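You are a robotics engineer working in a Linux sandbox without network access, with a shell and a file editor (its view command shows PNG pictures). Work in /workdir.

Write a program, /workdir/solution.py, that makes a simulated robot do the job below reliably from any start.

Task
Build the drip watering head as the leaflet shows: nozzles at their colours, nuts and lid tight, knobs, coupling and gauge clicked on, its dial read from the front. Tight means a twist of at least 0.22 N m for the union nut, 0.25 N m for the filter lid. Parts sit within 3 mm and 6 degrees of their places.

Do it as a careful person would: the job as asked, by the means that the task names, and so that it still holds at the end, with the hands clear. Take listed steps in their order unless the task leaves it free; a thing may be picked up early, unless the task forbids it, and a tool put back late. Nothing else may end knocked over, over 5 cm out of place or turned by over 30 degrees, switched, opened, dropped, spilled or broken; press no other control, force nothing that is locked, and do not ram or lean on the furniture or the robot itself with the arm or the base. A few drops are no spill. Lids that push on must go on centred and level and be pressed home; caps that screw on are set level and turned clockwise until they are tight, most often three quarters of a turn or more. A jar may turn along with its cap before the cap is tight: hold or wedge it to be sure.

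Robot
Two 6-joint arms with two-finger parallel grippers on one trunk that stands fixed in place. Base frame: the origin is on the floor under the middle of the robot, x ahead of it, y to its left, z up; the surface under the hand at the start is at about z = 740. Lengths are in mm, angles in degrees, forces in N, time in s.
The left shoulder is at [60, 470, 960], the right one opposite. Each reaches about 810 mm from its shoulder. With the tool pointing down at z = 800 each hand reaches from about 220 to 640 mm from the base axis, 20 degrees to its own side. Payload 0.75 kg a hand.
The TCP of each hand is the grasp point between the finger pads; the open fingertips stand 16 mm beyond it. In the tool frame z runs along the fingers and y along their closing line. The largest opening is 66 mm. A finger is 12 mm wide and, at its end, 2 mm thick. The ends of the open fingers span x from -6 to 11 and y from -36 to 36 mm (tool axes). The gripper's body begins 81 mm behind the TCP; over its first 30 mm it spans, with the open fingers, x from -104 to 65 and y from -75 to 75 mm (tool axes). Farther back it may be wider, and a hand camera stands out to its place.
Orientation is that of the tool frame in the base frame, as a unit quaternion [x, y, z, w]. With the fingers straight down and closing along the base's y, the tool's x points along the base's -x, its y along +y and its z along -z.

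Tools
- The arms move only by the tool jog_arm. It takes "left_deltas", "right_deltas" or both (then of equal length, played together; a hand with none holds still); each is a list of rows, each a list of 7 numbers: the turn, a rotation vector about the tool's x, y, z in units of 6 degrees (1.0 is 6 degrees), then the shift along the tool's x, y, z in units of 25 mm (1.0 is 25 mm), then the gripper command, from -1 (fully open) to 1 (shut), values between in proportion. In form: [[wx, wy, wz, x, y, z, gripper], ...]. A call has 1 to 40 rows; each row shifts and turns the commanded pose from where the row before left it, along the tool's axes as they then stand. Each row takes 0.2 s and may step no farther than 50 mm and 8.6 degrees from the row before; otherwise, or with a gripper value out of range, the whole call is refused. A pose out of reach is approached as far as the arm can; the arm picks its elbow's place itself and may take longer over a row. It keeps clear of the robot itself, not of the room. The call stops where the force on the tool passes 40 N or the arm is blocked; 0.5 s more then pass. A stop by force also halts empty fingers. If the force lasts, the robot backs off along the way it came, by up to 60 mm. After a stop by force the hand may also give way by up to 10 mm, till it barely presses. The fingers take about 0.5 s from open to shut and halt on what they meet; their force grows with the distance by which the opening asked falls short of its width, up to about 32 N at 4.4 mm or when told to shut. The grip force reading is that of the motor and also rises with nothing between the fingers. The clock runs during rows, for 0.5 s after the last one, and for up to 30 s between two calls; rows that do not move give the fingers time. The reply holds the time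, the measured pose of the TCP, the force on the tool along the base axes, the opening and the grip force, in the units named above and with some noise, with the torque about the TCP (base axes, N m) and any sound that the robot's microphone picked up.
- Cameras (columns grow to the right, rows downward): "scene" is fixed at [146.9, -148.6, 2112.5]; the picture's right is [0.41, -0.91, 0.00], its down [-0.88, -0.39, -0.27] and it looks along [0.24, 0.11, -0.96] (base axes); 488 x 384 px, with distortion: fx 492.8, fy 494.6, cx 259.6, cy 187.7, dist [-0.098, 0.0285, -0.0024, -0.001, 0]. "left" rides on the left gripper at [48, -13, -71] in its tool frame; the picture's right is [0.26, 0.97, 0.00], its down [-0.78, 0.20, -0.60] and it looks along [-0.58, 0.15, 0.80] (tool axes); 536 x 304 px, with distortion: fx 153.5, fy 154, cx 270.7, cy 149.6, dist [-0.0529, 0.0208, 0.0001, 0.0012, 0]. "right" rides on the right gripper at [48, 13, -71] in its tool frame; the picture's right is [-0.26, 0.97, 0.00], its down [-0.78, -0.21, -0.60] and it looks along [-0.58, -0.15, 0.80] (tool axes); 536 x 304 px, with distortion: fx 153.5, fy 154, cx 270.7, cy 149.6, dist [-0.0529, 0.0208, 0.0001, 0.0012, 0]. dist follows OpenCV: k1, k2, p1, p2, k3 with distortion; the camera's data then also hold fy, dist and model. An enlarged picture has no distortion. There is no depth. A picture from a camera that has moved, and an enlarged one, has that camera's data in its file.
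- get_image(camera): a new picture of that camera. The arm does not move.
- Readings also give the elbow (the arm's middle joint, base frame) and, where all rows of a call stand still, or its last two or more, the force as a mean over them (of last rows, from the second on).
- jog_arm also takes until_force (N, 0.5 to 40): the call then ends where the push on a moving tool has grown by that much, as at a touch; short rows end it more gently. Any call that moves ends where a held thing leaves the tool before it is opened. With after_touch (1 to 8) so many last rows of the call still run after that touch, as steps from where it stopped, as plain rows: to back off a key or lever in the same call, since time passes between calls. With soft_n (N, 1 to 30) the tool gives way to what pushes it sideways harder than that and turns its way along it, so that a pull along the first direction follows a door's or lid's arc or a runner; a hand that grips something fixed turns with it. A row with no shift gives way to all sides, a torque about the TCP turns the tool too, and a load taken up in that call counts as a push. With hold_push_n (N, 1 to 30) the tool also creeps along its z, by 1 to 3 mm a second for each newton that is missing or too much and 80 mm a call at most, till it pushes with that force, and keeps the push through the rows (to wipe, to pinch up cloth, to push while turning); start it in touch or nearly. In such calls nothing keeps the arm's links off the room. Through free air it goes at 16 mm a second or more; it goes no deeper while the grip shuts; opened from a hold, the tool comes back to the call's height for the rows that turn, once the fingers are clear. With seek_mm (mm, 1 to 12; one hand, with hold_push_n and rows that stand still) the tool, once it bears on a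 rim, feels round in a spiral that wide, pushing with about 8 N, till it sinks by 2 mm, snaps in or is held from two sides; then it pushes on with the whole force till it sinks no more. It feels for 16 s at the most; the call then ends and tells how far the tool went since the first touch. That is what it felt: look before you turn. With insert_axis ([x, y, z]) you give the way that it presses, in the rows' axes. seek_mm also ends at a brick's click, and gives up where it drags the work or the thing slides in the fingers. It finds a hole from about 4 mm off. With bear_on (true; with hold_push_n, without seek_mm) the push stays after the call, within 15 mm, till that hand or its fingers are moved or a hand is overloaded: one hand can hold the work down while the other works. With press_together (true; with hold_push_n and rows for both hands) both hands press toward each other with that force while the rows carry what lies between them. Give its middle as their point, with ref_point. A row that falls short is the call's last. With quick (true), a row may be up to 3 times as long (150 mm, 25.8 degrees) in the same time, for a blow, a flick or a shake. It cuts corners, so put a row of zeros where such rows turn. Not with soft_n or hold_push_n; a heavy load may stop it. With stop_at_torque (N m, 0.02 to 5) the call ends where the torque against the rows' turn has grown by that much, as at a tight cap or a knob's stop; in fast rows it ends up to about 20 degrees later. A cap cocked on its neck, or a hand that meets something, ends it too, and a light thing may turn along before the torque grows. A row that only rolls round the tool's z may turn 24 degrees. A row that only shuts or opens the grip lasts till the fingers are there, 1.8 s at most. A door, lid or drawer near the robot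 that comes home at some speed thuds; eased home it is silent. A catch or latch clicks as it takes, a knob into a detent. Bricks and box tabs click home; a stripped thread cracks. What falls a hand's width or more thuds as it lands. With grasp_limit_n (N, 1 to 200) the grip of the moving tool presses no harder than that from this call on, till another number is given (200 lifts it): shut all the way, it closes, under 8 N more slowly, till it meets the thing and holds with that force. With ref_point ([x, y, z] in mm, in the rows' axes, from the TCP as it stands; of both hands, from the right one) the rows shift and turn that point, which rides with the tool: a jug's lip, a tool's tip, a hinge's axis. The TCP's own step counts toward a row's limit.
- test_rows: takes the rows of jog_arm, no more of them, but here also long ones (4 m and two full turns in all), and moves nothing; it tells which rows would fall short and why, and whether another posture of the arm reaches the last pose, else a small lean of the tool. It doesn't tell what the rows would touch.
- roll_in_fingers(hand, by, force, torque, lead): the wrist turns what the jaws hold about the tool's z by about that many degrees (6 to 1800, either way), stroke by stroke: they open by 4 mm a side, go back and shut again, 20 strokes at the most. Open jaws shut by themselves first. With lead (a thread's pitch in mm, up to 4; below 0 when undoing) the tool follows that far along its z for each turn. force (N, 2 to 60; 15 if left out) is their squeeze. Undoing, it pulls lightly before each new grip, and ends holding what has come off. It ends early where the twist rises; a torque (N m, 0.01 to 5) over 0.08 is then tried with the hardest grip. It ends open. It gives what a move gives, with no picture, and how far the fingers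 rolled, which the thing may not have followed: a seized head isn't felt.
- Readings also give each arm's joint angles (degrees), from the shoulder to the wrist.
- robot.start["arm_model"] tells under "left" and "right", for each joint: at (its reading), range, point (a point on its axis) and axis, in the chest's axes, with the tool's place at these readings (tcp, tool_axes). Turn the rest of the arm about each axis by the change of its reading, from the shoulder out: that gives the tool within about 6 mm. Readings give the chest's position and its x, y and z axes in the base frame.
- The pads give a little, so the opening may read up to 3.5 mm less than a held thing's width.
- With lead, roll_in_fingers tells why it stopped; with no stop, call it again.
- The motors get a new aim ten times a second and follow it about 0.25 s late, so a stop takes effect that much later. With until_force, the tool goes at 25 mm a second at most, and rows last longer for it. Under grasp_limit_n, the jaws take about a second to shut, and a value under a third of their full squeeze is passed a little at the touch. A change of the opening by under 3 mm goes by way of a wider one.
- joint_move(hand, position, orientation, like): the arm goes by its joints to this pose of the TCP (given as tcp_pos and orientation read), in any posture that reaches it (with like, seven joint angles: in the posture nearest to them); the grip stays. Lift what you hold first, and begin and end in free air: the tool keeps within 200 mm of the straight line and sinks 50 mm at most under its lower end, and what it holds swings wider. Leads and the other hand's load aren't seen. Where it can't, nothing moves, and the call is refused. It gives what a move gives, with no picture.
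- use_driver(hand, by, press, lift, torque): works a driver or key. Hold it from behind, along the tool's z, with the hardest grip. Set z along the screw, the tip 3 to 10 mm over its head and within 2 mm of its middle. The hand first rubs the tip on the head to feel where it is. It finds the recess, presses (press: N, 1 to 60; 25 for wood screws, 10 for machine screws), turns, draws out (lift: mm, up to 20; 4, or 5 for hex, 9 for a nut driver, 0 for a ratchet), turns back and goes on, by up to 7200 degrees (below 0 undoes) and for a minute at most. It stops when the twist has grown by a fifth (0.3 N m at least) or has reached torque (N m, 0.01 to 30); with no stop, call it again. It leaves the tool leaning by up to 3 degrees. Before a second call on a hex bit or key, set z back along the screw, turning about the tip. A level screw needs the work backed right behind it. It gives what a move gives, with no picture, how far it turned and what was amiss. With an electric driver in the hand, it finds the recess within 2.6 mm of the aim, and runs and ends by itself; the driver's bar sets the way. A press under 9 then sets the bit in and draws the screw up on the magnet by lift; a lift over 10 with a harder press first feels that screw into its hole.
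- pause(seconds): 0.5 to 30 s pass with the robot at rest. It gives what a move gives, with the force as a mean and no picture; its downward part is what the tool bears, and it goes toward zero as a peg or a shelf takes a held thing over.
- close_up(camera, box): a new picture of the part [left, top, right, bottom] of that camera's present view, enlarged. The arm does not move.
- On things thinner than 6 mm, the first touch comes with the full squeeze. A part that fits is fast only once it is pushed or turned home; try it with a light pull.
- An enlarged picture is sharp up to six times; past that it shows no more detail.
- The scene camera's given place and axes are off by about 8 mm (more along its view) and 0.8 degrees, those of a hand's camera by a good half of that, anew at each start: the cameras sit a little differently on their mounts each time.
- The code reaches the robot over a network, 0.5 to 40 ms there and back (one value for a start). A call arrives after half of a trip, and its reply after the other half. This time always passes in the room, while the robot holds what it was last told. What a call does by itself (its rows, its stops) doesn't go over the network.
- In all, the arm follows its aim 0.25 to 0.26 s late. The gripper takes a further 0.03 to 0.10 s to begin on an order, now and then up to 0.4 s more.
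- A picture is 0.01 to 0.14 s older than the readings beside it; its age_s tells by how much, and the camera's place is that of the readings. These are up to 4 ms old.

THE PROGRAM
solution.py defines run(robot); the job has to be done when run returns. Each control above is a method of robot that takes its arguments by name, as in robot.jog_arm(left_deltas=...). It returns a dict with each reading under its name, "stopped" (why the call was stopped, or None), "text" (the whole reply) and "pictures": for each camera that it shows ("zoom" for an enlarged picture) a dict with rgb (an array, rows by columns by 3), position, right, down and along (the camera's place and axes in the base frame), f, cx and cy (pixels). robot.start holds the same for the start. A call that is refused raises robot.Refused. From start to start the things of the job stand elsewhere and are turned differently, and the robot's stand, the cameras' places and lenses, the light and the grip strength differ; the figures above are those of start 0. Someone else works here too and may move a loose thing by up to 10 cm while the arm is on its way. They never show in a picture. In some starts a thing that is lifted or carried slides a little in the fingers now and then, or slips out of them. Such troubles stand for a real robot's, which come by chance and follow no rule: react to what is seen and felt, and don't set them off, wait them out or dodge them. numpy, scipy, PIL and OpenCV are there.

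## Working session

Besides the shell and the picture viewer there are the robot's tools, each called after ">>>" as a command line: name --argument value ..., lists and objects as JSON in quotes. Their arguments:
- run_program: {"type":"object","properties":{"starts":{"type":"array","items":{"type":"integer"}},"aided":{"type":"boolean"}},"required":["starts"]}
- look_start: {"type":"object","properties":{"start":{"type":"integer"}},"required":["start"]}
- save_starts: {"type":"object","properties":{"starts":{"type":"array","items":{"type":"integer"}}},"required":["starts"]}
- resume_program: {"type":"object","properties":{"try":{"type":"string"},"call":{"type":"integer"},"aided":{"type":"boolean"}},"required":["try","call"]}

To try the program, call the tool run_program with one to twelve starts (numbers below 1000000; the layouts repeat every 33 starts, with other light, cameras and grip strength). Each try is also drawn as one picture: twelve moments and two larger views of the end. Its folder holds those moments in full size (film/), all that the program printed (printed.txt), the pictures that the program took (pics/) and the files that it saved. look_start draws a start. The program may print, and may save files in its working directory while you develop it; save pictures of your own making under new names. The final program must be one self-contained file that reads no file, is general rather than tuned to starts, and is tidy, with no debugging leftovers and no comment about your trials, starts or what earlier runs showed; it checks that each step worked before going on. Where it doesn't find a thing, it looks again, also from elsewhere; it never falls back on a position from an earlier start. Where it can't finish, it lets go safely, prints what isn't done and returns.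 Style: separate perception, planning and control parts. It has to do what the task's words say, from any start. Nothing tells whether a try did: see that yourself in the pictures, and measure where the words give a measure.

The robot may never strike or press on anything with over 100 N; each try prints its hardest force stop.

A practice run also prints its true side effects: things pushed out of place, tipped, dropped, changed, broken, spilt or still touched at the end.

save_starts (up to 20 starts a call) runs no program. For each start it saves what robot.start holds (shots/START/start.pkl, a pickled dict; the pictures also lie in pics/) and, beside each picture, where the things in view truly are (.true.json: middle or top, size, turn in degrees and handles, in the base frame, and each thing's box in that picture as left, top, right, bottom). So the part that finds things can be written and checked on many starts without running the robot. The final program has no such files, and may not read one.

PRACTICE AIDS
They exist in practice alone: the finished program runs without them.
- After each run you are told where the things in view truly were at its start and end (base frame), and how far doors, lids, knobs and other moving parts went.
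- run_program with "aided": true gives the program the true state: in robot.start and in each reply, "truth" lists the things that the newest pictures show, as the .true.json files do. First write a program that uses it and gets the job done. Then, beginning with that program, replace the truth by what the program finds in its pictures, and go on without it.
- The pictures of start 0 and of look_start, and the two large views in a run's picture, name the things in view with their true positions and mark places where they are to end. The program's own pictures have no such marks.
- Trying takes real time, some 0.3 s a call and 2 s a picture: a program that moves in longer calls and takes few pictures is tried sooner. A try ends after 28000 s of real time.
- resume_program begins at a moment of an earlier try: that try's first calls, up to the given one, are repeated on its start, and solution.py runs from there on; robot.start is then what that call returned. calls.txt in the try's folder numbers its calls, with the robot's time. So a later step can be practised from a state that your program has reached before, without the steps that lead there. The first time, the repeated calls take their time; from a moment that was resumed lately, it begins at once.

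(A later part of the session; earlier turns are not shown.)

```bash
cd /workdir && cat src/60_control.py src/70_lookout.py
```

```text
# ======================================================================================
# Control
# ======================================================================================

class Arm:
    """Moves one hand to true poses, allowing for the give and the friction of its joints."""

    SCATTER = np.array([0.08, 0.15, 0.15, 0.12, 0.12, 0.15])    # degrees by which a small step may miss
    REVERSAL = np.array([0.4, 4.0, 1.5, 0.4, 0.4, 0.4])         # how much worse it is where it turns back
    STIFFNESS = np.array([0.75, 4.6, 4.0, 0.18, 0.65, 0.18])    # N m per degree

    def __init__(self, body, hand):
        self.body, self.hand, self.chain = body, hand, body.calibration.arms[hand]
        self.lens = body.robot.start["pictures"][hand]
        self.grip, self.load, self.load_gap = -1.0, None, 0.0      # the load is a part in the tool's frame
        self.read(body.robot.start)
        self.forget_command()

    def read(self, reply):
        """Takes the readings; the pose is told more finely than the joint angles, so both are used."""
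        angles = np.array(reply[self.hand + "_joint angles"])[Kinematics.JOINTS]
        tool, jacobian = self.chain.jacobian(angles)
        noise = np.array([0.1] * 3 + [0.06] * 3)
        jacobian, miss = jacobian / noise[:, None], twist_between(tool, read_pose(reply, self.hand)) / noise
        self.angles = angles + np.linalg.solve(jacobian.T @ jacobian + np.eye(6) / 0.04 ** 2, jacobian.T @ miss)
        self.gap = reply[self.hand + "_finger_gap"]

    def forget_command(self):
        self.command, self.lead, self.way = self.angles.copy(), np.zeros(6), np.zeros(6)

    @property
    def true_angles(self):
        return self.angles + self.body.calibration.joint_errors(self.hand, self.angles)

    @property
    def tool(self):
        return self.chain.forward(self.true_angles)

    @property
    def camera(self):
        return self.tool @ self.body.calibration.mount(self.hand)

    @property
    def held(self):
        return self.load.carried(self.tool)

    @property
    def holding(self):
        return self.load is not None and self.gap > max(self.load_gap - 6, 0.4 * self.load_gap)

    def trail(self, angles, way):
        """How far the joints stay behind their command when they have last moved that way."""
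        load = self.chain.weight_torques(angles)[1]
        friction = np.array([0.13, 0.17 + 0.08 * load, 0.28, 0.11, 0.18, 0.1])
        return way * friction + (0, 0.55 - 0.13 * load, 0, 0, 0, 0)

    def rows_to(self, command):
        """One row, or as many as it takes, to a command for the joints."""
        step = inverse(self.chain.forward(self.command)) @ self.chain.forward(command)
        turn = rotvec(step[:3, :3])
        if length(turn) > 8.4 or length(step[:3, 3]) > 49:
            return self.rows_to((self.command + command) / 2) + self.rows_to(command)
        self.command = command
        return [[*(turn / 6), *(step[:3, 3] / 25), self.grip]]

    def still(self, count):
        return [[0.0] * 6 + [self.grip]] * count

    def rows_through(self, postures, give=0):
        """Rows that take the joints through true angles."""
        rows, last = [], self.angles
        for true in postures:
            angles = true - self.body.calibration.joint_errors(self.hand, true)
            self.way = np.where(abs(angles - last) > 0.01, np.sign(angles - last), self.way)
            rows += self.rows_to(angles + self.lead + self.trail(angles, self.way) + give)
            last = angles
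        return rows

    def posture(self, goal):
        angles = self.chain.backward(goal)
        if angles is None:
            raise Trouble(f"the {self.hand} hand cannot reach {goal[:3, 3].round()}")
        return angles

    def way_through(self, corners, pace):
        """Postures through the given ones, about `pace` mm apart, with a soft start and end."""
        corners = np.array([self.true_angles, *corners])
        tools = [self.chain.forward(angles) for angles in corners]
        steps = [max(length(twist_between(a, b)[:3]) / pace, 1e-6) for a, b in zip(tools, tools[1:])]
        marks = np.r_[0, np.cumsum(np.maximum(steps, np.abs(np.diff(corners, axis=0)).max(1) / 7))]
        count = int(marks[-1]) + 1 + 2 * (marks[-1] > 0.3)
        speeds = np.minimum(np.minimum(np.arange(count) + 1.5, count - np.arange(count) - 0.3), 3)
        if speeds.max() * marks[-1] > 1.15 * speeds.sum():
            speeds = np.insert(speeds, count // 2, speeds.max())
        stops = np.cumsum(speeds) / speeds.sum() * marks[-1]
        return np.column_stack([np.interp(stops, marks, joint) for joint in corners.T])

    def straight(self, goals):
        """Postures on straight lines through the goals."""
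        corners, postures = [self.tool, *goals], []
        for a, b in zip(corners, corners[1:]):
            twist = twist_between(a, b)
            count = int(max(length(twist[:3]) / 15, length(twist[3:]) / 5)) + 1
            postures += [self.posture(moved(a, twist * k / count)) for k in range(1, count + 1)]
        return postures

    def relax(self):
        """Rows that take the strain off the shoulder and the elbow, which would otherwise creep on."""
        way = self.way * (1, 0, 0, 1, 1, 1)
        command = self.command + self.trail(self.angles, way) - self.trail(self.angles, self.way)
        self.way = way
        return self.still(1) + self.rows_to(command)

    def learn_lead(self, share):
        """Beyond its trail, a joint that has just moved shows the lead that it needs."""
        self.lead += share * (self.command - self.angles - self.trail(self.angles, self.way) - self.lead)

    def move(self, *goals, pace=30.0, rest=True):
        self.body.move({self: self.straight(goals)}, pace, rest)

    def nudge(self, goal, point, slack):
        """One small step of those joints that help to bring a point of the tool to its place in the goal.

        `slack` is the twist by which it may miss. Returns False where no step is worth making.
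        """
        tool, jacobian = self.chain.jacobian(self.true_angles, point)
        jacobian = jacobian / np.array(slack)[:, None]
        miss = twist_between(tool @ pose(point), goal @ pose(point)) / slack
        risk = ((jacobian * self.SCATTER) ** 2).sum(0)
        best, step = miss @ miss - 1, None
        for use in itertools.product((0, 1), repeat=6):
            part = jacobian * use
            trial = np.linalg.solve(part.T @ part + np.eye(6) * 1e-3, part.T @ miss)
            cost = length(miss - part @ trial) ** 2 + risk @ (use * np.where(trial * self.way > 0, 0.3, self.REVERSAL))
            if cost < best:
                best, step = cost, trial
        if step is None:
            return False
        way = np.where(step != 0, np.sign(step), self.way)
        command = self.command + step + self.trail(self.angles, way) - self.trail(self.angles, self.way)
        self.way = way
        rows = self.rows_to(command - 0.4 * step) + self.rows_to(command)
        self.body.play({self: rows + (self.relax() if step[1:3].any() else [])})
        self.learn_lead(0.4)
        return True

    def settle(self, goal, point=FINGERTIP, slack=(0.2, 0.2, 0.5, 0.5, 0.5, 1.0), tries=10):
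        """Brings the tool to a pose near by; gives the twist that is left."""
        for _ in range(tries):
            if not self.nudge(goal, point, slack):
                break
        return twist_between(self.tool @ pose(point), goal @ pose(point))

    def creep(self, goal, push=0.0, point=FINGERTIP):
        """One slow move to a pose near by, where it may meet something; `push` is a further force downward."""
        postures = self.way_through([self.posture(goal)], 4)
        return self.body.play({self: self.rows_through(postures, self.give_for(-push * UP, point))})

    def sink(self, goal, point=FINGERTIP):
        """Lowers the tool into a pose without passing it, and presses little if something is in the way."""
        aim = 2.5
        for _ in range(4):
            above = carry(self.tool, point)[2] - carry(goal, point)[2]
            if above < 0.5:
                break
            aim = aim if above > aim + 3 else max(min(0, aim - 0.7 * above), -1.5)
            self.creep(shifted(goal, UP * aim))

    def ease(self):
        """Rows that take all strain off the arm where it stands."""
        self.way = np.zeros(6)
        command = self.angles + self.lead + self.trail(self.angles, self.way)
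        return self.rows_to((self.command + command) / 2) + self.rows_to(command)

    @property
    def rolled(self):
        """The last joint's angle, counted clockwise as seen from above."""
        return self.chain.sense * self.angles[5]

    @property
    def roll_lag(self):
        return self.chain.sense * self.command[5] - self.rolled

    def roll(self, by, step, **options):
        """Turns the last joint on; tells whether it went all the way."""
        count = int(np.ceil(abs(by) / step))
        self.command = self.command + np.eye(6)[5] * self.chain.sense * by
        rows = [[0, 0, by / count / 6, 0, 0, 0, self.grip]] * count
        stopped = self.body.call("jog_arm", **{self.hand + "_deltas": rows}, **options)["stopped"]
        if stopped:
            self.forget_command()
        return not stopped

    def give_for(self, force, point):
        """By how much the joints must be commanded on to push with a force at a point of the tool."""
        _, jacobian = self.chain.jacobian(self.true_angles, point)
        return np.degrees(jacobian[:3]).T @ force / 1000 / self.STIFFNESS

    def open_to(self, gap, **options):
        self.grip = float(np.clip(1 - gap / 33, -1, 1))
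        return self.body.play({self: self.still(1)}, **options)

    def picture(self, box):
        box = [int(round(side)) for side in box]
        return self.body.robot.close_up(camera=self.hand, box=box)["pictures"]["zoom"]

    def look(self, points, border=6):
        """An enlarged view of the hand's camera that takes in the points."""
        camera, lens = self.camera, self.lens
        local = carry(inverse(camera), points)
        flat = (local[:, :2] / np.maximum(local[:, 2:], 1)).clip(-2, 2)
        r2, (k1, k2) = (flat ** 2).sum(1, keepdims=True).clip(max=4), lens["dist"][:2]
        pixels = flat * (1 + k1 * r2 + k2 * r2 ** 2) * lens["f"] + (lens["cx"], lens["cy"])
        size = np.array(lens["rgb"].shape[1::-1])
        low, high = (pixels.min(0) - border).clip(0, size), (pixels.max(0) + border).clip(0, size)
        half = size / 2 * np.clip(((high - low) / size).max(), 1 / 6, 1)
        middle = ((low + high) / 2).clip(half, size - half)
        return View(self.picture([*(middle - half), *(middle + half)]), camera, self.tool, self.gap)


class Body:
    """The robot: both arms and what is known of them."""

    def __init__(self, robot):
        self.robot, self.calibration = robot, Calibration(robot.start)
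        self.arms = {hand: Arm(self, hand) for hand in HANDS}

    def call(self, name, **arguments):
        try:
            reply = getattr(self.robot, name)(**arguments)
        except self.robot.Refused as refusal:
            for arm in self.arms.values():
                arm.forget_command()
            raise Trouble(f"{name} was refused: {refusal}") from refusal
        for arm in self.arms.values():
            arm.read(reply)
        return reply

    def play(self, rows, **options):
        """Plays rows for one arm or both; a stop is a trouble."""
        count = max(map(len, rows.values()))
        rows = {arm: some + arm.still(count - len(some)) for arm, some in rows.items()}
        for first in range(0, count, 40):
            deltas = {arm.hand + "_deltas": np.array(some[first:first + 40]).tolist() for arm, some in rows.items()}
            reply = self.call("jog_arm", **deltas, **options)
            if reply["stopped"]:
                for arm in rows:
                    arm.forget_command()
                raise Trouble(reply["stopped"])
        for arm in rows:
            if arm.load and not arm.holding:
                raise Trouble(f"the {arm.load.kind.name} slipped out of the hand")
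        return reply

    def move(self, postures, pace=30.0, rest=True):
        """Moves one arm or both at once, each through its own postures."""
        self.play({arm: arm.rows_through(arm.way_through(some, pace)) + (arm.relax() if rest else [])
                   for arm, some in postures.items()})
        for arm in postures:
            arm.learn_lead(0.8)

    def travel(self, goals, room):
        """Takes hands over all things into their poses; a hand with no goal goes out of the way first."""
        for arm in self.arms.values():
            if arm not in goals and length((arm.tool - parking(arm.chain))[:3, 3]) > 40:
                self.move({arm: self.way(arm, parking(arm.chain), room)})
        self.move({arm: self.way(arm, goal, room) for arm, goal in goals.items()},
                  pace=22 if any(arm.load for arm in goals) else 32)

    @staticmethod
    def way(arm, goal, room):
        skin = np.vstack([finger_skin(arm.gap)[::3], HAND_SKIN[::2]] + ([arm.load.hull] if arm.load else []))
        return room.way(arm.chain, arm.tool, goal, skin)

    def park(self, room):
        self.travel({arm: parking(arm.chain) for arm in self.arms.values()}, room)


# ======================================================================================
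# Control: taking the cameras where they are needed
# ======================================================================================

def around(centre, radius, below, above):
    return np.vstack([circle(radius, z, 8) for z in (-below, above)]) + centre


class Lookout:
    """Keeps the bench and the calibration up to date."""

    def __init__(self, body, bench):
        self.body, self.bench, self.calibration = body, bench, body.calibration
        self.votes = np.zeros((3, 3))

    def arm_for(self, point):
        return min(self.body.arms.values(), key=lambda arm: length(point - arm.chain.shoulder))

    def go_and_look(self, arm, target, distance, width, pitch=0, turn=0):
        """A view of the given half width of a target, from a distance."""
        goal = viewpoint(arm.chain, self.calibration.mount(arm.hand), target, distance, pitch, turn)
        self.body.travel({arm: goal}, Room(self.bench))
        return arm.look(target + np.outer((-width, width), arm.camera[:3, 0]), border=0)

    def obstacles(self, arm, without=None):
        return np.vstack([self.bench.solids(without)] + ([arm.held.solids] if arm.load else []))

    # --- The plate --------------------------------------------------------------------

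    def take_plate(self, arm, view, fit, fresh):
        """Takes in a sighting of the plate; `fresh` if it may have moved since the last one."""
        if fresh:
            self.bench.plate = Mark(*fit.pose[:2, 3], TABLE, heading(fit.pose[:, 0]))
        seen = inverse(view.camera) @ fit.pose
        self.calibration.add_sighting(arm.hand, arm.angles, self.bench.plate, seen, Calibration.PLATE_NOISE)
        return arm.camera @ seen

    def see_plate(self, arm, view, fresh=False):
        """The plate's pose as a close view shows it."""
        others = self.obstacles(arm)
        fit = fit_plate(view, self.bench.plate.pose, 2.5, others)
        if fit.score < 0.68:
            wider = [fit_plate(view, self.bench.plate.pose, reach, others) for reach in (5, 25)]
            fit = max([fit] + [fit_plate(view, trial.pose, 2.5, others) for trial in wider], key=lambda fit: fit.score)
        if fit.score < 0.55 or fit.points < 60:
            raise Trouble("the plate is not seen where it was")
        jump = length(carry(fit.pose, PLATE_CORNERS) - carry(self.bench.plate.pose, PLATE_CORNERS)).min()
        return self.take_plate(arm, view, fit, fresh or jump > 4)

    def locate_plate(self, arm=None):
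        """Looks for the plate where it was, and then all over the table."""
        known = self.bench.plate
        targets = [(known.x, known.y)] if known else []
        targets += [(470, 20), (580, 20), (340, 20), (470, 180), (470, -150), (300, 180), (300, -150)]
        for turn, (x, y) in itertools.product((0, 30), targets):
            target = np.array([x, y, TABLE + 25])
            looker = arm if arm and not turn else self.arm_for(target)
            view = self.go_and_look(looker, target, 440, 310, 10, turn)
            others = self.obstacles(looker)
            fits = [find_plate(view, others)] + ([fit_plate(view, known.pose, 40, others)] if known else [])
            fit = max(fits, key=lambda fit: fit.score)
            if fit.score > 0.72 and fit.points > 150:
                self.bench.plate = Mark(*fit.pose[:2, 3], TABLE, heading(fit.pose[:, 0]))
                return
        raise Trouble("the plate is not to be found")

    def sight_plate(self, arm, views):
        """Looks at the whole plate from several sides, which teaches the arm where it is; gives how many views were good."""
        good = 0
        for distance, pitch, turn in views:
            view = self.go_and_look(arm, self.bench.plate.pose[:3, 3] + 30 * UP, distance, 240, pitch, turn)
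            fit = fit_plate(view, self.bench.plate.pose, 50, self.obstacles(arm))
            fit = fit_plate(view, fit.pose, 2.5, self.obstacles(arm))
            if fit.score > 0.72:
                self.votes += label_votes(view, fit.pose)
                self.take_plate(arm, view, fit, fresh=False)
                good += 1
        return good

    def calibrate(self):
        """Finds each camera on its hand, and each arm's errors."""
        for arm in self.body.arms.values():
            picture = arm.picture([170, 80, 370, 200])
            self.calibration.mounts[arm.hand], _ = find_mount(picture, self.calibration.mounts[arm.hand], arm.gap)
        self.locate_plate()
        for arm in self.body.arms.values():
            if self.sight_plate(arm, [(380, 25, 0), (300, 20, -30), (280, 30, 25), (260, 12, 0)]) < 3:
                raise Trouble(f"the {arm.hand} camera does not show the plate well")

    def label_colours(self):
        orders = itertools.permutations(range(3))
        return [list(NOZZLES)[k] for k in max(orders, key=lambda order: self.votes[range(3), order].sum())]

    # --- The loose parts --------------------------------------------------------------

    def take_parts(self, view):
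        """Takes in the parts that a view shows; of two in one place the better seen one stays."""
        bench = self.bench
        found = find_parts(view, KINDS, [carry(bench.plate.pose, PLATE_HULL)] + [part.hull for part in bench.mounted()])
        old = [part for part in bench.loose
               if not view.shows(part.hull).all() or colour_share(view, part.kind, part.pose) > 0.1]
        bench.loose = []
        for part in sorted(old + found, key=lambda part: -part.score):
            apart = (length((part.centre - other.centre)[:2]) > max(0.8 * (part.kind.radius + other.kind.radius), 20)
                     for other in bench.loose)
            if all(apart) and part.centre[0] < bench.back + 60:
                bench.loose.append(part)

    def search(self, wanted, near):
        """Looks over the table, outward from a place, till the wanted kinds of parts are all known."""
        def missing():
            return Counter(wanted) - Counter(part.kind for part in self.bench.loose if part.score > 0.62)

        for part in self.bench.loose:
            part.score = min(part.score, 0.7)
        for pitch, turn in ((5, 0), (20, 35)):
            cells = lattice((220, 730, 18), (-570, 570, 39), (BOARD + 10, BOARD + 10, 1))
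            cells = cells[np.argsort(length((cells - near)[:, :2]) + 400 * (cells[:, 1] * near[1] < -60 * abs(near[1])))]
            while len(cells) and missing():
                target = cells[(abs(cells - cells[0])[:, :2] < (130, 220)).all(1)].mean(0) / 2 + cells[0] / 2
                arm = self.arm_for(target)
                view = self.go_and_look(arm, target, 360, 250, pitch, turn - 0.5 * heading(target - arm.chain.shoulder))
                self.take_parts(view)
                covered = np.all([view.shows(cells + offset) for offset in around(0, 42, 10, 30)], axis=0)
                cells = cells[~covered & (length(cells - cells[0]) > 40)]
        return not missing()

    def see_part(self, arm, part, reach):
        """Brings a part's pose up to date from where the hand stands; tells whether it was found."""
        view = arm.look(around(part.centre, part.kind.radius + reach, *[part.kind.height / 2] * 2))
        fit = fit_resting(view, part, reach, np.vstack([self.obstacles(arm, part), PLATE.solids(self.bench.plate.pose)]))
        if fit.score > 0.5:
            part.pose, part.score = fit.pose, max(part.score, fit.score)
            self.see_dial(view, part, part.pose)
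        return fit.score > 0.5

    def see_held(self, arm, view=None):
        view = view or arm.look(around(arm.held.centre, arm.load.kind.radius + 6, *[arm.load.kind.height / 2 + 4] * 2))
        fit = fit_held(view, arm.load)
        if fit.score < 0.4:
            raise Trouble(f"the {arm.load.kind.name} is not seen between the fingers")
        arm.load.pose = inverse(view.tool) @ fit.pose
        self.see_dial(view, arm.load, fit.pose)

    @staticmethod
    def see_dial(view, part, at):
        if part.kind is GAUGE and at[2, 2] > 0.7:
            dial, match = read_dial(view, at)
            part.dial = dial if match > 0.35 else part.dial

    def see_seated(self, arm, seat):
        """The pose, in the plate's frame, of the part on a seat, and how well it is seen."""
        kind, at = seat.kind, self.bench.plate.pose @ seat.at(seat.home)
        view = arm.look(around(carry(at, kind.middle), 50, 25, kind.height / 2 + 5))
        self.bench.loose.append(stand_in := Part(kind, at))
        try:
            plate = self.see_plate(arm, view)
        finally:
            self.bench.loose.remove(stand_in)
        view.camera = arm.camera
        fit = fit_edges(view, kind.shape, plate @ seat.at(seat.home), [2, 2, 5, 4, 4, 0.01], 3,
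                        np.vstack([self.bench.solids()]), worth=30)
        return inverse(plate) @ fit.pose, fit.score, view, plate
```

```bash
cd /workdir && cat src/80_skills.py src/90_job.py dev/trace.py dev/dbg.py dev/sh.py
```

```text
# ======================================================================================
# Control: what the hands do
# ======================================================================================

def heard_snap(reply):
    return any(line.startswith("heard") and ("snap" in line or "click" in line) for line in reply["text"].split("\n"))


class Hands:
    """Takes parts, puts them on and fastens them."""

    FINE = (0.3, 0.3, 1.5, 1, 1, 2)
    PECKS = [(0, 0), (0, 0), (0.9, 0), (-0.9, 0), (0, 0.9), (0, -0.9), (1.2, 1.2), (-1.2, -1.2), (1.2, -1.2), (-1.2, 1.2)]

    def __init__(self, body, bench, lookout, planner):
        self.body, self.bench, self.lookout, self.planner = body, bench, lookout, planner

    def travel(self, arm, goal):
        self.body.travel({arm: goal}, Room(self.bench))

    # --- Taking and putting down ------------------------------------------------------

    def approach(self, part, transfer):
        """Brings the open hand over a part; tells whether the part is as the transfer expects it."""
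        arm, before, dial = self.body.arms[transfer.hand], part.pose, part.dial
        tool = part.pose @ transfer.twist @ inverse(transfer.hold)
        arm.grip = 1 - (66 if part.kind is GASKET else opening(part.kind)) / 33
        self.travel(arm, shifted(tool, UP * (part.hull[:, 2].max() + 40 - carry(tool, FINGERTIP)[2])))
        if not self.lookout.see_part(arm, part, 24):
            self.bench.loose.remove(part)
            self.bench.last_seen[part.kind] = part.centre
            self.lookout.take_parts(arm.look(around(part.centre, 110, 0, 0)))
            return False
        change = twist_between(before, part.pose)
        return length(change[:3]) < 8 and length(change[3:]) < 6 and abs(wrap(part.dial - dial)) < 5

    def push_gasket(self, arm, part, grasp, side):
        """Pushes the gasket against the boss of its holder, which leaves room for a finger on one side."""
        def centred():
            return shifted(grasp(), -side * (GASKET_WALL + 0.8) * part.pose[:3, 1] - 0.8 * UP)

        arm.move(shifted(centred(), 10 * UP), pace=15)
        self.lookout.see_part(arm, part, 4)
        arm.settle(shifted(centred(), 7 * UP), slack=(0.6, 0.6, 2, 1, 1, 2), tries=4)
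        arm.sink(centred())
        out = side * part.pose[:3, 1]
        arm.creep(shifted(centred(), 9.5 * out))
        arm.move(shifted(centred(), 5 * out), shifted(centred(), 5 * out + 10 * UP), pace=6)
        part.pose = shifted(part.pose, 2 * out)

    def pick(self, part, transfer):
        arm, kind = self.body.arms[transfer.hand], part.kind
        part.pose, part.dial = part.pose @ transfer.twist, part.dial - heading(transfer.twist[:, 0])

        def grasp():
            return part.pose @ inverse(transfer.hold)

        side = np.sign(inverse(transfer.hold)[1, 3])
        if kind is GASKET and angle_between(part.pose[:3, 2], UP) < 6:
            self.push_gasket(arm, part, grasp, side)
        arm.grip = 1 - opening(kind) / 33
        clear = max(part.hull[:, 2].max() - carry(grasp(), FINGERTIP)[2], 0)
        arm.move(shifted(grasp(), UP * (clear + 8)), pace=15)
        if not self.lookout.see_part(arm, part, 6):
            raise Trouble(f"the {kind.name} is not seen any more")
        arm.settle(shifted(grasp(), UP * (clear + 5)), slack=self.FINE if kind in RINGS else (0.7, 0.7, 2, 1, 1, 2), tries=5)
        arm.sink(grasp())
        hold = inverse(arm.tool) @ part.pose
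        arm.open_to(0, grasp_limit_n=kind.squeeze)
        self.body.call("pause", seconds=0.5)
        if not kind.grip_width - 4.5 < arm.gap < kind.grip_width + 2.5 or arm.gap < 2:
            raise Trouble(f"the fingers closed to {arm.gap:.0f} mm on the {kind.name}")
        hold[1, 3] = np.sign(hold[1, 3]) * GASKET_WALL if kind is GASKET else 0
        self.bench.loose.remove(part)
        arm.load, arm.load_gap = Part(kind, hold, dial=part.dial), arm.gap
        arm.move(shifted(arm.tool, 22 * UP), pace=6)
        self.lookout.see_held(arm)

    def let_go(self, arm):
        """Opens the fingers a little and lifts them clear of the part."""
        part, arm.load = arm.held, None
        self.body.play({arm: arm.ease()})
        arm.open_to(min(66, arm.load_gap + (6.5 if part.kind is GASKET else 9)))
        clear = part.hull[:, 2].max() - carry(arm.tool, FINGERTIP)[2]
        arm.move(shifted(arm.tool, UP * (clear + 22)), pace=10)
        return part

    def put_down(self, arm, target):
        """Sets the part that is in the hand on the table."""
        def tool():
            return target @ inverse(arm.load.pose)

        self.travel(arm, shifted(tool(), 25 * UP))
        self.lookout.see_held(arm)
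        arm.move(shifted(tool(), 8 * UP), pace=10)
        arm.settle(shifted(tool(), 7 * UP), arm.load.pose[:3, 3], slack=(3, 3, 2, 0.8, 0.8, 3), tries=3)
        for depth in (-4, -2, 0, 2, 4, 6, 8):
            arm.creep(shifted(tool(), -depth * UP))
            if arm.held.pose[2, 3] > target[2, 3] - depth + 2:
                break
        part = self.let_go(arm)
        self.bench.loose.append(part)

    # --- Putting on -------------------------------------------------------------------

    def lower(self, arm, seat, base):
        """Takes the held part down an upright line through `base`; tells whether it got to its rest."""
        def height():
            return arm.held.pose[2, 3] - base[2, 3]

        def aim(z, push=0.0):
            return arm.creep(shifted(base, UP * z) @ inverse(arm.load.pose), push, arm.load.pose[:3, 3])

        if seat.kind in RINGS:
            arm.sink(shifted(base, UP * seat.rest) @ inverse(arm.load.pose), arm.load.pose[:3, 3])
            return height() < seat.rim + 2
        push, clicks = 0, seat.fastening == "click"
        for _ in range(40):
            was = height()
            step = 2.5 if clicks else np.clip((was - seat.rest) / 2, 2.5, 9)
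            if heard_snap(aim(max(was - (1 if push else step), seat.rest - 3), push)) and clicks:
                return True
            gained = was - height()
            push += 3 if gained < 0.8 else -min(push, 3) if gained > 2.5 else 0
            if push > (3 if not clicks else 9 if height() > seat.rim - 3 else 24) or height() < seat.rest - 4:
                break
        return height() < (seat.rim - 5 if clicks else min((seat.rim + seat.rest) / 2, seat.rest + 4))

    def insert(self, arm, seat, target):
        """Puts the part that is in the hand on its seat."""
        plate = self.bench.plate.pose
        yaw = heading((inverse(plate) @ target)[:, 0])

        def place(z, offset=(0, 0)):
            return plate @ pose((*offset, 0)) @ seat.at(z, -arm.load.dial if seat.kind is GAUGE else yaw)

        def tool(z, offset=(0, 0)):
            return place(z, offset) @ inverse(arm.load.pose)

        def look(radius, fresh=False):
            rim = carry(self.bench.plate.pose, (seat.x, seat.y, min(seat.rim, 80)))
            view = arm.look(np.vstack([around(rim, radius, 25, 5), arm.held.hull]))
            self.lookout.see_held(arm, view)
            return self.lookout.see_plate(arm, view, fresh)

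        self.travel(arm, tool(seat.rim + 25))
        plate = look(65, fresh=True)
        for offset in self.PECKS:
            arm.move(tool(seat.rim + 5), pace=10)
            plate = look(42)
            arm.settle(tool(seat.rim + 3.5, offset), arm.load.pose[:3, 3], slack=self.FINE, tries=7)
            if self.lower(arm, seat, place(0, offset)):
                return self.let_go(arm)
            self.body.play({arm: arm.ease()})
        raise Trouble(f"the {seat.kind.name} does not go on")

    # --- Screwing ---------------------------------------------------------------------

    def screw(self, seat):
        """Turns a nut or a lid clockwise, stroke by stroke, till it is tight; gives the degrees that this took."""
        arm, gap = self.body.arms[self.planner.screwing(seat)], min(66, seat.kind.grip_width + 12)
        tips, plate = seat.home + (9 if seat.kind is LID else -1.5), self.bench.plate.pose

        def tool(z, roll=-150):
            place = carry(plate, (seat.x, seat.y, z + FINGERTIP[2]))
            return pose(place, tool_turn(heading(place - arm.chain.shoulder) - roll))

        arm.grip = 1 - gap / 33
        self.travel(arm, tool(seat.rest + 50, -150))
        plate = self.lookout.see_plate(arm, arm.look(around(carry(plate, (seat.x, seat.y, 55)), 65, 25, 5)), fresh=True)
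        arm.move(tool(seat.rest + seat.kind.height + 5), pace=15)
        plate = self.lookout.see_plate(arm, arm.look(around(carry(plate, (seat.x, seat.y, 55)), 50, 25, 5)))
        arm.settle(tool(seat.rest + seat.kind.height + 3), (0, 0, 16), slack=(0.5, 0.5, 2, 0.7, 0.7, 3), tries=5)
        arm.sink(tool(tips))
        turned = 0
        for _ in range(6):
            arm.settle(tool(tips), (0, 0, 16), slack=(0.4, 0.4, 1.5, 0.7, 0.7, 5), tries=4)
            arm.open_to(0, grasp_limit_n=200)
            if abs(arm.gap - seat.kind.grip_width) > 3.5:
                raise Trouble(f"the fingers closed to {arm.gap:.0f} mm on the {seat.kind.name}")
            begin = arm.rolled
            tight = self.stroke(arm)
            turned += arm.rolled - begin
            self.body.play({arm: arm.ease()})
            arm.open_to(gap)
            if tight:
                break
            arm.roll(-150 - arm.rolled, 22)
        arm.move(shifted(arm.tool, UP * (seat.home + seat.kind.height + 22 - tips)), pace=10)
        if not tight:
            raise Trouble(f"the {seat.kind.name} does not get tight")
        return arm, turned

    @staticmethod
    def stroke(arm):
        """One stroke of the wrist; tells whether it ended in a firm twist, which shows in how far the wrist lags."""
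        slack = arm.roll_lag
        while arm.rolled < 145:
            if arm.roll(150 - arm.rolled, 10, stop_at_torque=0.18) and arm.roll_lag - slack < 1.3:
                return False
            lags = [0, 0]
            while len(lags) < 11 and lags[-1] < 3.3 and (len(lags) < 5 or lags[-1] > 1.3) and arm.rolled < 168:
                arm.roll(2, 2)
                lags.append(arm.roll_lag)
            if max(lags[-3:]) > 1.75:
                return True
        return False

    # --- Shifting the plate -----------------------------------------------------------

    def drag(self, shift):
        """Both hands take a post of the plate each and slide it over the table."""
        grips = {self.body.arms[hand]: grip for hand, grip in self.planner.pulling_grips(shift).items()}
        tools, planned = {}, self.bench.plate.pose
        for arm, (_, gap) in grips.items():
            arm.grip = 1 - gap / 33
        self.body.travel({arm: shifted(tool, 70 * UP) for arm, (tool, _) in grips.items()}, Room(self.bench))
        for arm, (tool, _) in grips.items():
            view = arm.look(around(carry(tool, FINGERTIP), 70, 10, 30))
            tools[arm] = self.lookout.see_plate(arm, view, fresh=not tools) @ inverse(planned) @ tool
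            if length((tools[arm] - tool)[:3, 3]) > 20:
                raise Trouble("the plate has moved")
        self.body.move({arm: arm.straight([shifted(tool, 42 * UP)]) for arm, tool in tools.items()}, pace=15)
        for arm, tool in tools.items():
            arm.settle(shifted(tool, 40 * UP), slack=(0.8, 0.8, 3, 2, 2, 3), tries=3)
            arm.sink(tool)
            arm.grip = 1.0
        self.body.play({arm: arm.still(5) for arm in tools}, grasp_limit_n=200)
        try:
            self.pull(list(tools), shift)
        finally:
            for arm in tools:
                arm.lead = np.zeros(6)
            self.body.play({arm: arm.ease() for arm in tools})
            for arm, (_, gap) in grips.items():
                arm.grip = 1 - gap / 33
            self.body.play({arm: arm.still(3) for arm in tools})
            self.body.move({arm: [drawn_in(arm.chain, shifted(arm.tool, z * UP)) for z in (15, 35, 75)] for arm in tools}, pace=12)

    def pull(self, arms, shift):
        """The arms learn from step to step by how much they must lead; a slight lift eases the plate."""
        starts, plate = {arm: arm.tool for arm in arms}, self.bench.plate
        count = int(length(shift) / 18) + 1
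        for arm in arms:
            arm.lead += arm.give_for(3 * UP, FINGERTIP)
        for share in np.r_[np.arange(1, count + 1) / count, 1]:
            if min(arm.gap for arm in arms) < 20:
                break
            self.body.move({arm: [arm.posture(shifted(starts[arm], share * shift))] for arm in arms}, pace=8, rest=False)
            x, y, _ = np.mean([(arm.tool - starts[arm])[:3, 3] for arm in arms], axis=0)
            self.bench.plate = Mark(plate.x + x, plate.y + y, TABLE, plate.yaw)


# ======================================================================================
# The job
# ======================================================================================

class Job:
    def __init__(self, robot):
        self.body, self.bench = Body(robot), Bench()
        self.planner = Planner(self.bench, self.body.calibration.arms)
        self.lookout = Lookout(self.body, self.bench)
        self.hands = Hands(self.body, self.bench, self.lookout, self.planner)
        self.seats = leaflet_steps(list(NOZZLES))

    @property
    def open_seats(self):
        return [seat for seat in self.seats if seat not in self.bench.seated]

    def get_ready(self):
        self.body.park(Room(self.bench))
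        self.lookout.calibrate()
        self.seats = leaflet_steps(self.lookout.label_colours())
        self.lookout.search([seat.kind for seat in self.seats], self.bench.plate.pose[:3, 3] - (0, 200, 0))
        self.bench.outline_boards()

    def find(self, kind):
        """A loose part of a kind: of those that are well seen, the nearest one to the robot."""
        if not any(part.kind is kind for part in self.bench.loose):
            self.lookout.search([kind], self.bench.last_seen.get(kind, self.bench.plate.pose[:3, 3]))
        parts = [part for part in self.bench.loose if part.kind is kind]
        if not parts:
            raise Trouble(f"no {kind.name} is to be found")
        return min(parts, key=lambda part: length(part.centre[:2]) + 1000 * (part.score < 0.62))

    def bring(self, seat):
        """Takes a part to its seat, by way of the table where one grip does not do."""
        for _ in range(8):
            part = self.find(seat.kind)
            transfer, last = self.planner.next_move(part, seat)
            if self.hands.approach(part, transfer):
                arm = self.body.arms[transfer.hand]
                self.hands.pick(part, transfer)
                if last:
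                    self.hands.insert(arm, seat, transfer.target)
                    return arm
                self.hands.put_down(arm, transfer.target)
        raise Trouble(f"the {seat.kind.name} cannot be brought to its place")

    def clear_away(self, part, keep_out):
        transfer = self.planner.to_table(part, keep_out=keep_out)
        if transfer.cost == np.inf:
            raise Trouble(f"the {part.kind.name} cannot be taken out of the plate's way")
        if self.hands.approach(part, transfer):
            self.hands.pick(part, transfer)
            self.hands.put_down(self.body.arms[transfer.hand], transfer.target)

    def place_plate(self):
        """Slides the plate to where the hands reach all that is left to do."""
        for _ in range(10):
            shift = self.planner.plate_goal(self.open_seats)
            if shift is None:
                return
            way = self.planner.swept(shift)
            blocking = [part for part in self.bench.loose
                        if cv2.pointPolygonTest(way, tuple(part.centre[:2]), True) > -part.kind.radius - 15]
            if blocking:
                self.clear_away(blocking[0], way)
            else:
                self.hands.drag(self.planner.next_stroke(shift))
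                self.body.park(Room(self.bench))
                self.lookout.locate_plate()
                for arm in self.body.arms.values():
                    self.lookout.sight_plate(arm, [(270, 15, 0)])

    def fill(self, seat):
        arm = self.bring(seat)
        if seat.fastening == "screw":
            self.bench.loose.append(part := Part(seat.kind, self.bench.plate.pose @ seat.at(seat.rest)))
            try:
                arm, turned = self.hands.screw(seat)
            finally:
                self.bench.loose.remove(part)
        self.lookout.see_seated(arm, seat)
        self.bench.seated.append(seat)

    def recover(self):
        """Gets the hands free and clear, and looks at the plate again."""
        for arm in self.body.arms.values():
            if arm.load and not arm.holding:
                self.bench.last_seen[arm.load.kind] = arm.held.centre
                arm.load = None
            self.body.play({arm: arm.ease()})
            if not arm.load:
                arm.open_to(min(66, arm.gap + 12))
            if arm.tool[2, 3] < TABLE + 140:
                self.body.move({arm: [drawn_in(arm.chain, shifted(arm.tool, z * UP)) for z in (15, 35, 60)]}, pace=10)
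        for arm in self.body.arms.values():
            if arm.load:
                spots = self.planner.free_spots(Room(self.bench), arm.held, None)
                targets = [arm.load.kind.resting(x, y, TABLE, rot(UP * yaw)) for x, y, _ in spots for yaw in YAWS]
                self.hands.put_down(arm, self.planner.with_hold(arm.hand, arm.load, targets))
        self.lookout.locate_plate()

    def attempt(self, step, *arguments):
        for _ in range(4):
            try:
                step(*arguments)
                return True
            except Trouble as trouble:
                print("Trouble:", trouble)
            try:
                self.recover()
            except Trouble as trouble:
                print("Trouble:", trouble)
        return False

    def build(self):
        for seat in self.open_seats:
            if not (self.attempt(self.place_plate) and self.attempt(self.fill, seat)):
                break

    def run(self):
        if self.attempt(self.get_ready):
            self.build()
        self.body.park(Room(self.bench))
        for seat in self.open_seats:
            print("Not done:", seat.kind.name)


def run(robot):
    Job(robot).run()

# ---------------- tracing for development runs
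import functools, traceback, sys
LOG=open('log.txt','w'); VIEWS=[]; ST=dict(t=0,calls=0,job=None,t0=time.time())
def say(*a): print('%6.1f'%ST['t'],*a,file=LOG,flush=True)
def keep(v,tag,*things,**k):
    im=np.ascontiguousarray(v.rgb[:,:,::-1])
    for shape,at,others in things: draw(v,shape,at,others,im,sc=1)
    VIEWS.append(dict(pack(v,tag=tag,things=[t[1:] for t in things],**k),png=cv2.imencode('.jpg',v.rgb,[1,97])[1])); cv2.imwrite('v%03d.jpg'%len(VIEWS),label(im,'%d %s'%(len(VIEWS),tag))); return 'v%d'%len(VIEWS)
def wrapm(cls,name,before=None,after=None):
    static=isinstance(cls.__dict__[name],staticmethod); f=getattr(cls,name)
    def g(*a,**k):
        if before: before(*a,**k)
        r=f(*a,**k)
        if after: after(r,*a,**k)
        return r
    setattr(cls,name,staticmethod(g) if static else g)
def wrapf(name,after):
    f=globals()[name]
    def g(*a,**k):
        r=f(*a,**k); after(r,*a,**k); return r
    globals()[name]=g
def _called(r,s,name,**k):
    ST['t']=r['time_s']; ST['calls']+=1; ST['last']=r; h=[l for l in r['text'].split('\n') if l.startswith('heard')]
    if h or r['stopped']: say('   !',name,r['stopped'] or '',h)
wrapm(Body,'call',after=_called)
wrapm(Arm,'picture',before=lambda *a:ST.update(calls=ST['calls']+1))
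def tilt(X): return angle_between(X[:3,2],UP)
wrapf('fit_resting',lambda f,v,p,reach,o:say('  part',p.kind.name,'%.2f'%f.score,'at',f.pose[:3,3].round(1),'tilt %.0f'%tilt(f.pose),'d',(f.pose-p.pose)[:3,3].round(1),keep(v,'%s %.2f'%(p.kind.name,f.score),(p.kind.shape,f.pose,o),kind=p.kind.name,start=p.pose)))
wrapf('fit_held',lambda f,v,l:say('  held %.2f'%f.score,f.points,'change',twist_between(l.pose,inverse(v.tool)@f.pose).round(1),'gap',v.gap,keep(v,'held %.2f'%f.score,(l.kind.shape,f.pose,NO_SOLIDS),kind=l.kind.name,start=l.pose)))
wrapf('read_dial',lambda r,v,at:say('  dial %.0f q %.2f'%r))
wrapf('find_mount',lambda r,*a:say('mount %.2f'%r[1],r[0][:3,3]))
wrapf('find_plate',lambda f,v,o:say('find_plate %.2f'%f.score,f.points,f.pose[:3,3].round(),keep(v,'find %.2f'%f.score,(PLATE,f.pose,o))))
wrapf('find_parts',lambda r,v,k,i:say('find_parts',['%s %.2f %s%s'%(p.kind.name.split()[-1],p.score,p.centre.round().astype(int),'' if p.upright else 'L') for p in r],keep(v,'parts',*[(p.kind.shape,p.pose,NO_SOLIDS) for p in r])))
wrapf('fit_plate',lambda f,v,g,reach,o:ST.update(pf=(f,v,g,o)))
wrapm(Lookout,'take_plate',before=lambda s,arm,v,f,fresh:say('  plate %.2f'%f.score,f.points,'d',twist_between(s.bench.plate.pose,f.pose).round(1),'fresh'*bool(fresh),keep(v,'plate %.2f'%f.score,(PLATE,f.pose,s.obstacles(arm)))))
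def desc(t): return '%s pitch %d cost %.1f to %s'%(t.hand,round(np.degrees(np.arctan2(inverse(t.hold)[0,2],-inverse(t.hold)[2,2]))),t.cost,t.target[:3,3].round())
wrapm(Hands,'approach',before=lambda s,p,t:say(' approach',p.kind.name,p.centre.round(),desc(t)))
wrapm(Hands,'put_down',before=lambda s,*a:say(' put_down'))
wrapm(Hands,'insert',before=lambda s,arm,seat,t:say(' insert',seat.x))
wrapm(Hands,'screw',before=lambda s,seat:say(' screw'),after=lambda r,*a:say(' turned %.0f'%r[1]))
wrapm(Hands,'drag',before=lambda s,sh:say(' drag',sh,s.bench.plate),after=lambda r,s,sh:say(' dragged',s.bench.plate))
wrapm(Body,'move',after=lambda r,s,p,*a,**k:len(p)==2 and k.get('rest') is False and say('   pull',[(x.tool[:3,3].round(),x.gap,ST['last'][x.hand+'_wrist_force']) for x in p]))
def _low(s,arm,seat,base): ST.update(base=base,steps=[])
def _lowered(r,s,arm,seat,base): say('  lower',r,' '.join(ST['steps'])); ST['base']=None
wrapm(Hands,'lower',_low,_lowered)
def _creep(r,s,goal,push=0,point=None):
    if ST.get('base') is not None and s.load: d=(inverse(ST['base'])@s.held.pose)[:3,3]; ST['steps'].append('%.1f(%.1f,%.1f)%s'%(d[2],d[0],d[1],'F%d'%push if push else ''))
wrapm(Arm,'creep',after=_creep)
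wrapm(Arm,'sink',after=lambda r,s,goal,point=FINGERTIP:say('  sunk',twist_between(goal@pose(point),s.tool@pose(point)).round(1)))
wrapm(Arm,'settle',after=lambda r,*a,**k:length(r[:2])>.7 and say('  settle',r.round(1)))
wrapm(Arm,'roll',after=lambda r,s,by,step,**k:by>0 and say('   roll %.0f → %.0f lag %.2f gap %.1f'%(by,s.rolled,s.roll_lag,s.gap)))
wrapm(Arm,'open_to',after=lambda r,s,gap,**k:gap==0 and say('  closed',s.gap,r[s.hand+'_grasp_force']))
def _seated(r,s,arm,seat):
    L,sc,v,P=r; say('  SEATED %.2f'%sc,(L[:3,3]-(seat.x,seat.y,seat.home)).round(1),'tilt %.1f'%tilt(L),keep(v,'seated %.2f'%sc,(seat.kind.shape,P@L,s.bench.solids()),kind=seat.kind.name,plate=P,seat=(seat.x,seat.y)))
wrapm(Lookout,'see_seated',after=_seated)
def truth(job,names=None):
    r=job.body.robot.get_image(camera='scene'); ST['calls']+=1
    return [(t['name'],t['centre'],t['yaw'],t['tilt']) for t in r.get('truth',[]) if names is None or t['name'] in names]
def _fill(job,seat):
    say('=====',seat.kind.name,seat.x,'call',ST['calls'],'real %.0f'%(time.time()-ST['t0']))
    robot=job.body.robot; job.body.robot=None
    try: open('state%d.pkl'%ST['calls'],'wb').write(freeze(job))
    finally: job.body.robot=robot
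import io
NAMED={id(v):('kind',i) for i,v in enumerate(KINDS)}; NAMED.update({id(Calibration.PLATE_NOISE):('noise',0)})
def freeze(job):
    class P(pickle.Pickler):
        def persistent_id(s,o): return NAMED.get(id(o)) or (('class',o.__name__) if isinstance(o,type) and globals().get(o.__name__) is o and o.__module__==Job.__module__ else None)
    f=io.BytesIO(); P(f,2).dump(job); return f.getvalue()
def thaw(path):
    class U(pickle.Unpickler):
        def persistent_load(s,k): return KINDS[k[1]] if k[0]=='kind' else Calibration.PLATE_NOISE if k[0]=='noise' else globals()[k[1]]
    return U(open(path,'rb')).load()
wrapm(Job,'fill',before=_fill)
wrapm(Job,'get_ready',after=lambda r,j:say('READY',j.bench.plate,j.lookout.label_colours(),len(j.bench.loose),['%s %.2f %s'%(p.kind.name.split()[-1],p.score,p.centre.round().astype(int)) for p in j.bench.loose],j.bench.boards))
def _rec(job):
    say('RECOVER')
    for arm in job.body.arms.values():
        if arm.tool[2,3]<900: say('  ',arm.hand,arm.tool[:3,3].round(),arm.gap,keep(arm.look(around(carry(arm.tool,FINGERTIP),60,30,10)),'trouble'))
wrapm(Job,'recover',before=_rec)
_print=print
def print(*a,**k):
    if 'file' not in k:
        say('PRINT',*a)
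        if a and a[0]=='Trouble:' and 'plate' in str(a[1]) and 'pf' in ST: f,v,g,o=ST['pf']; say(keep(v,'lastplate %.2f'%f.score,(PLATE,f.pose,o),start=g))
    _print(*a,**k)
_run=run; RESUME=None
def run(robot):
    try:
        if RESUME:
            job=thaw(RESUME); job.body.robot=robot; job.build(); job.body.park(Room(job.bench))
        else: _run(robot)
    except BaseException: say(traceback.format_exc()); raise
    finally: say('END calls',ST['calls'],'real %.0f'%(time.time()-ST['t0'])); pickle.dump(VIEWS,open('views.pkl','wb'))


# ---------------- development helpers
import pickle, time, os
np.set_printoptions(precision=2, suppress=True, linewidth=200)
def draw(view, shape, at, others=NO_SOLIDS, im=None, col=(0,255,0), sc=1.5):
    if im is None: im=cv2.resize(np.ascontiguousarray(view.rgb[:,:,::-1]),None,fx=sc,fy=sc,interpolation=cv2.INTER_CUBIC)
    for p in view.outline(shape,at,others,3)[1]: cv2.circle(im,tuple(np.round(((p+.5)*sc-.5)*16).astype(int)),9,col,-1,cv2.LINE_AA,4)
    return im
def sheet(ims,cols,name):
    h=max(i.shape[0] for i in ims);w=max(i.shape[1] for i in ims)
    ims=[cv2.copyMakeBorder(i,0,h-i.shape[0],0,w-i.shape[1],0) for i in ims]
    while len(ims)%cols: ims.append(ims[0]*0)
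    cv2.imwrite(name,np.vstack([np.hstack(ims[i:i+cols]) for i in range(0,len(ims),cols)]))
def label(im,text):
    cv2.putText(im,text,(3,14),0,.5,(0,0,0),3); cv2.putText(im,text,(3,14),0,.5,(0,255,255),1); return im
def pack(v,**k):
    return dict(png=cv2.imencode('.png',v.rgb)[1],f=v.focal,cx=v.centre[0],cy=v.centre[1],camera=v.camera,tool=v.tool,gap=v.gap,**k)
def unpack(d): return View(dict(d,rgb=cv2.imdecode(d['png'],1)),d['camera'],d['tool'],d['gap'])
import sys,cv2,glob; sys.path.insert(0,'dev')
from L import *
ims=[]
for a in sys.argv[2:]:
    if ':' in a:
        d,r=a.split(':')
        for part in r.split(','):
            lo,hi=(part.split('-')*2)[:2]; ims+=[cv2.imread('runs/%s/v%03d.jpg'%(d,i)) for i in range(int(lo),int(hi)+1)]
    else: ims.append(cv2.imread(a))
sheet([i for i in ims if i is not None],int(sys.argv[1]),'dev/t.png')
```

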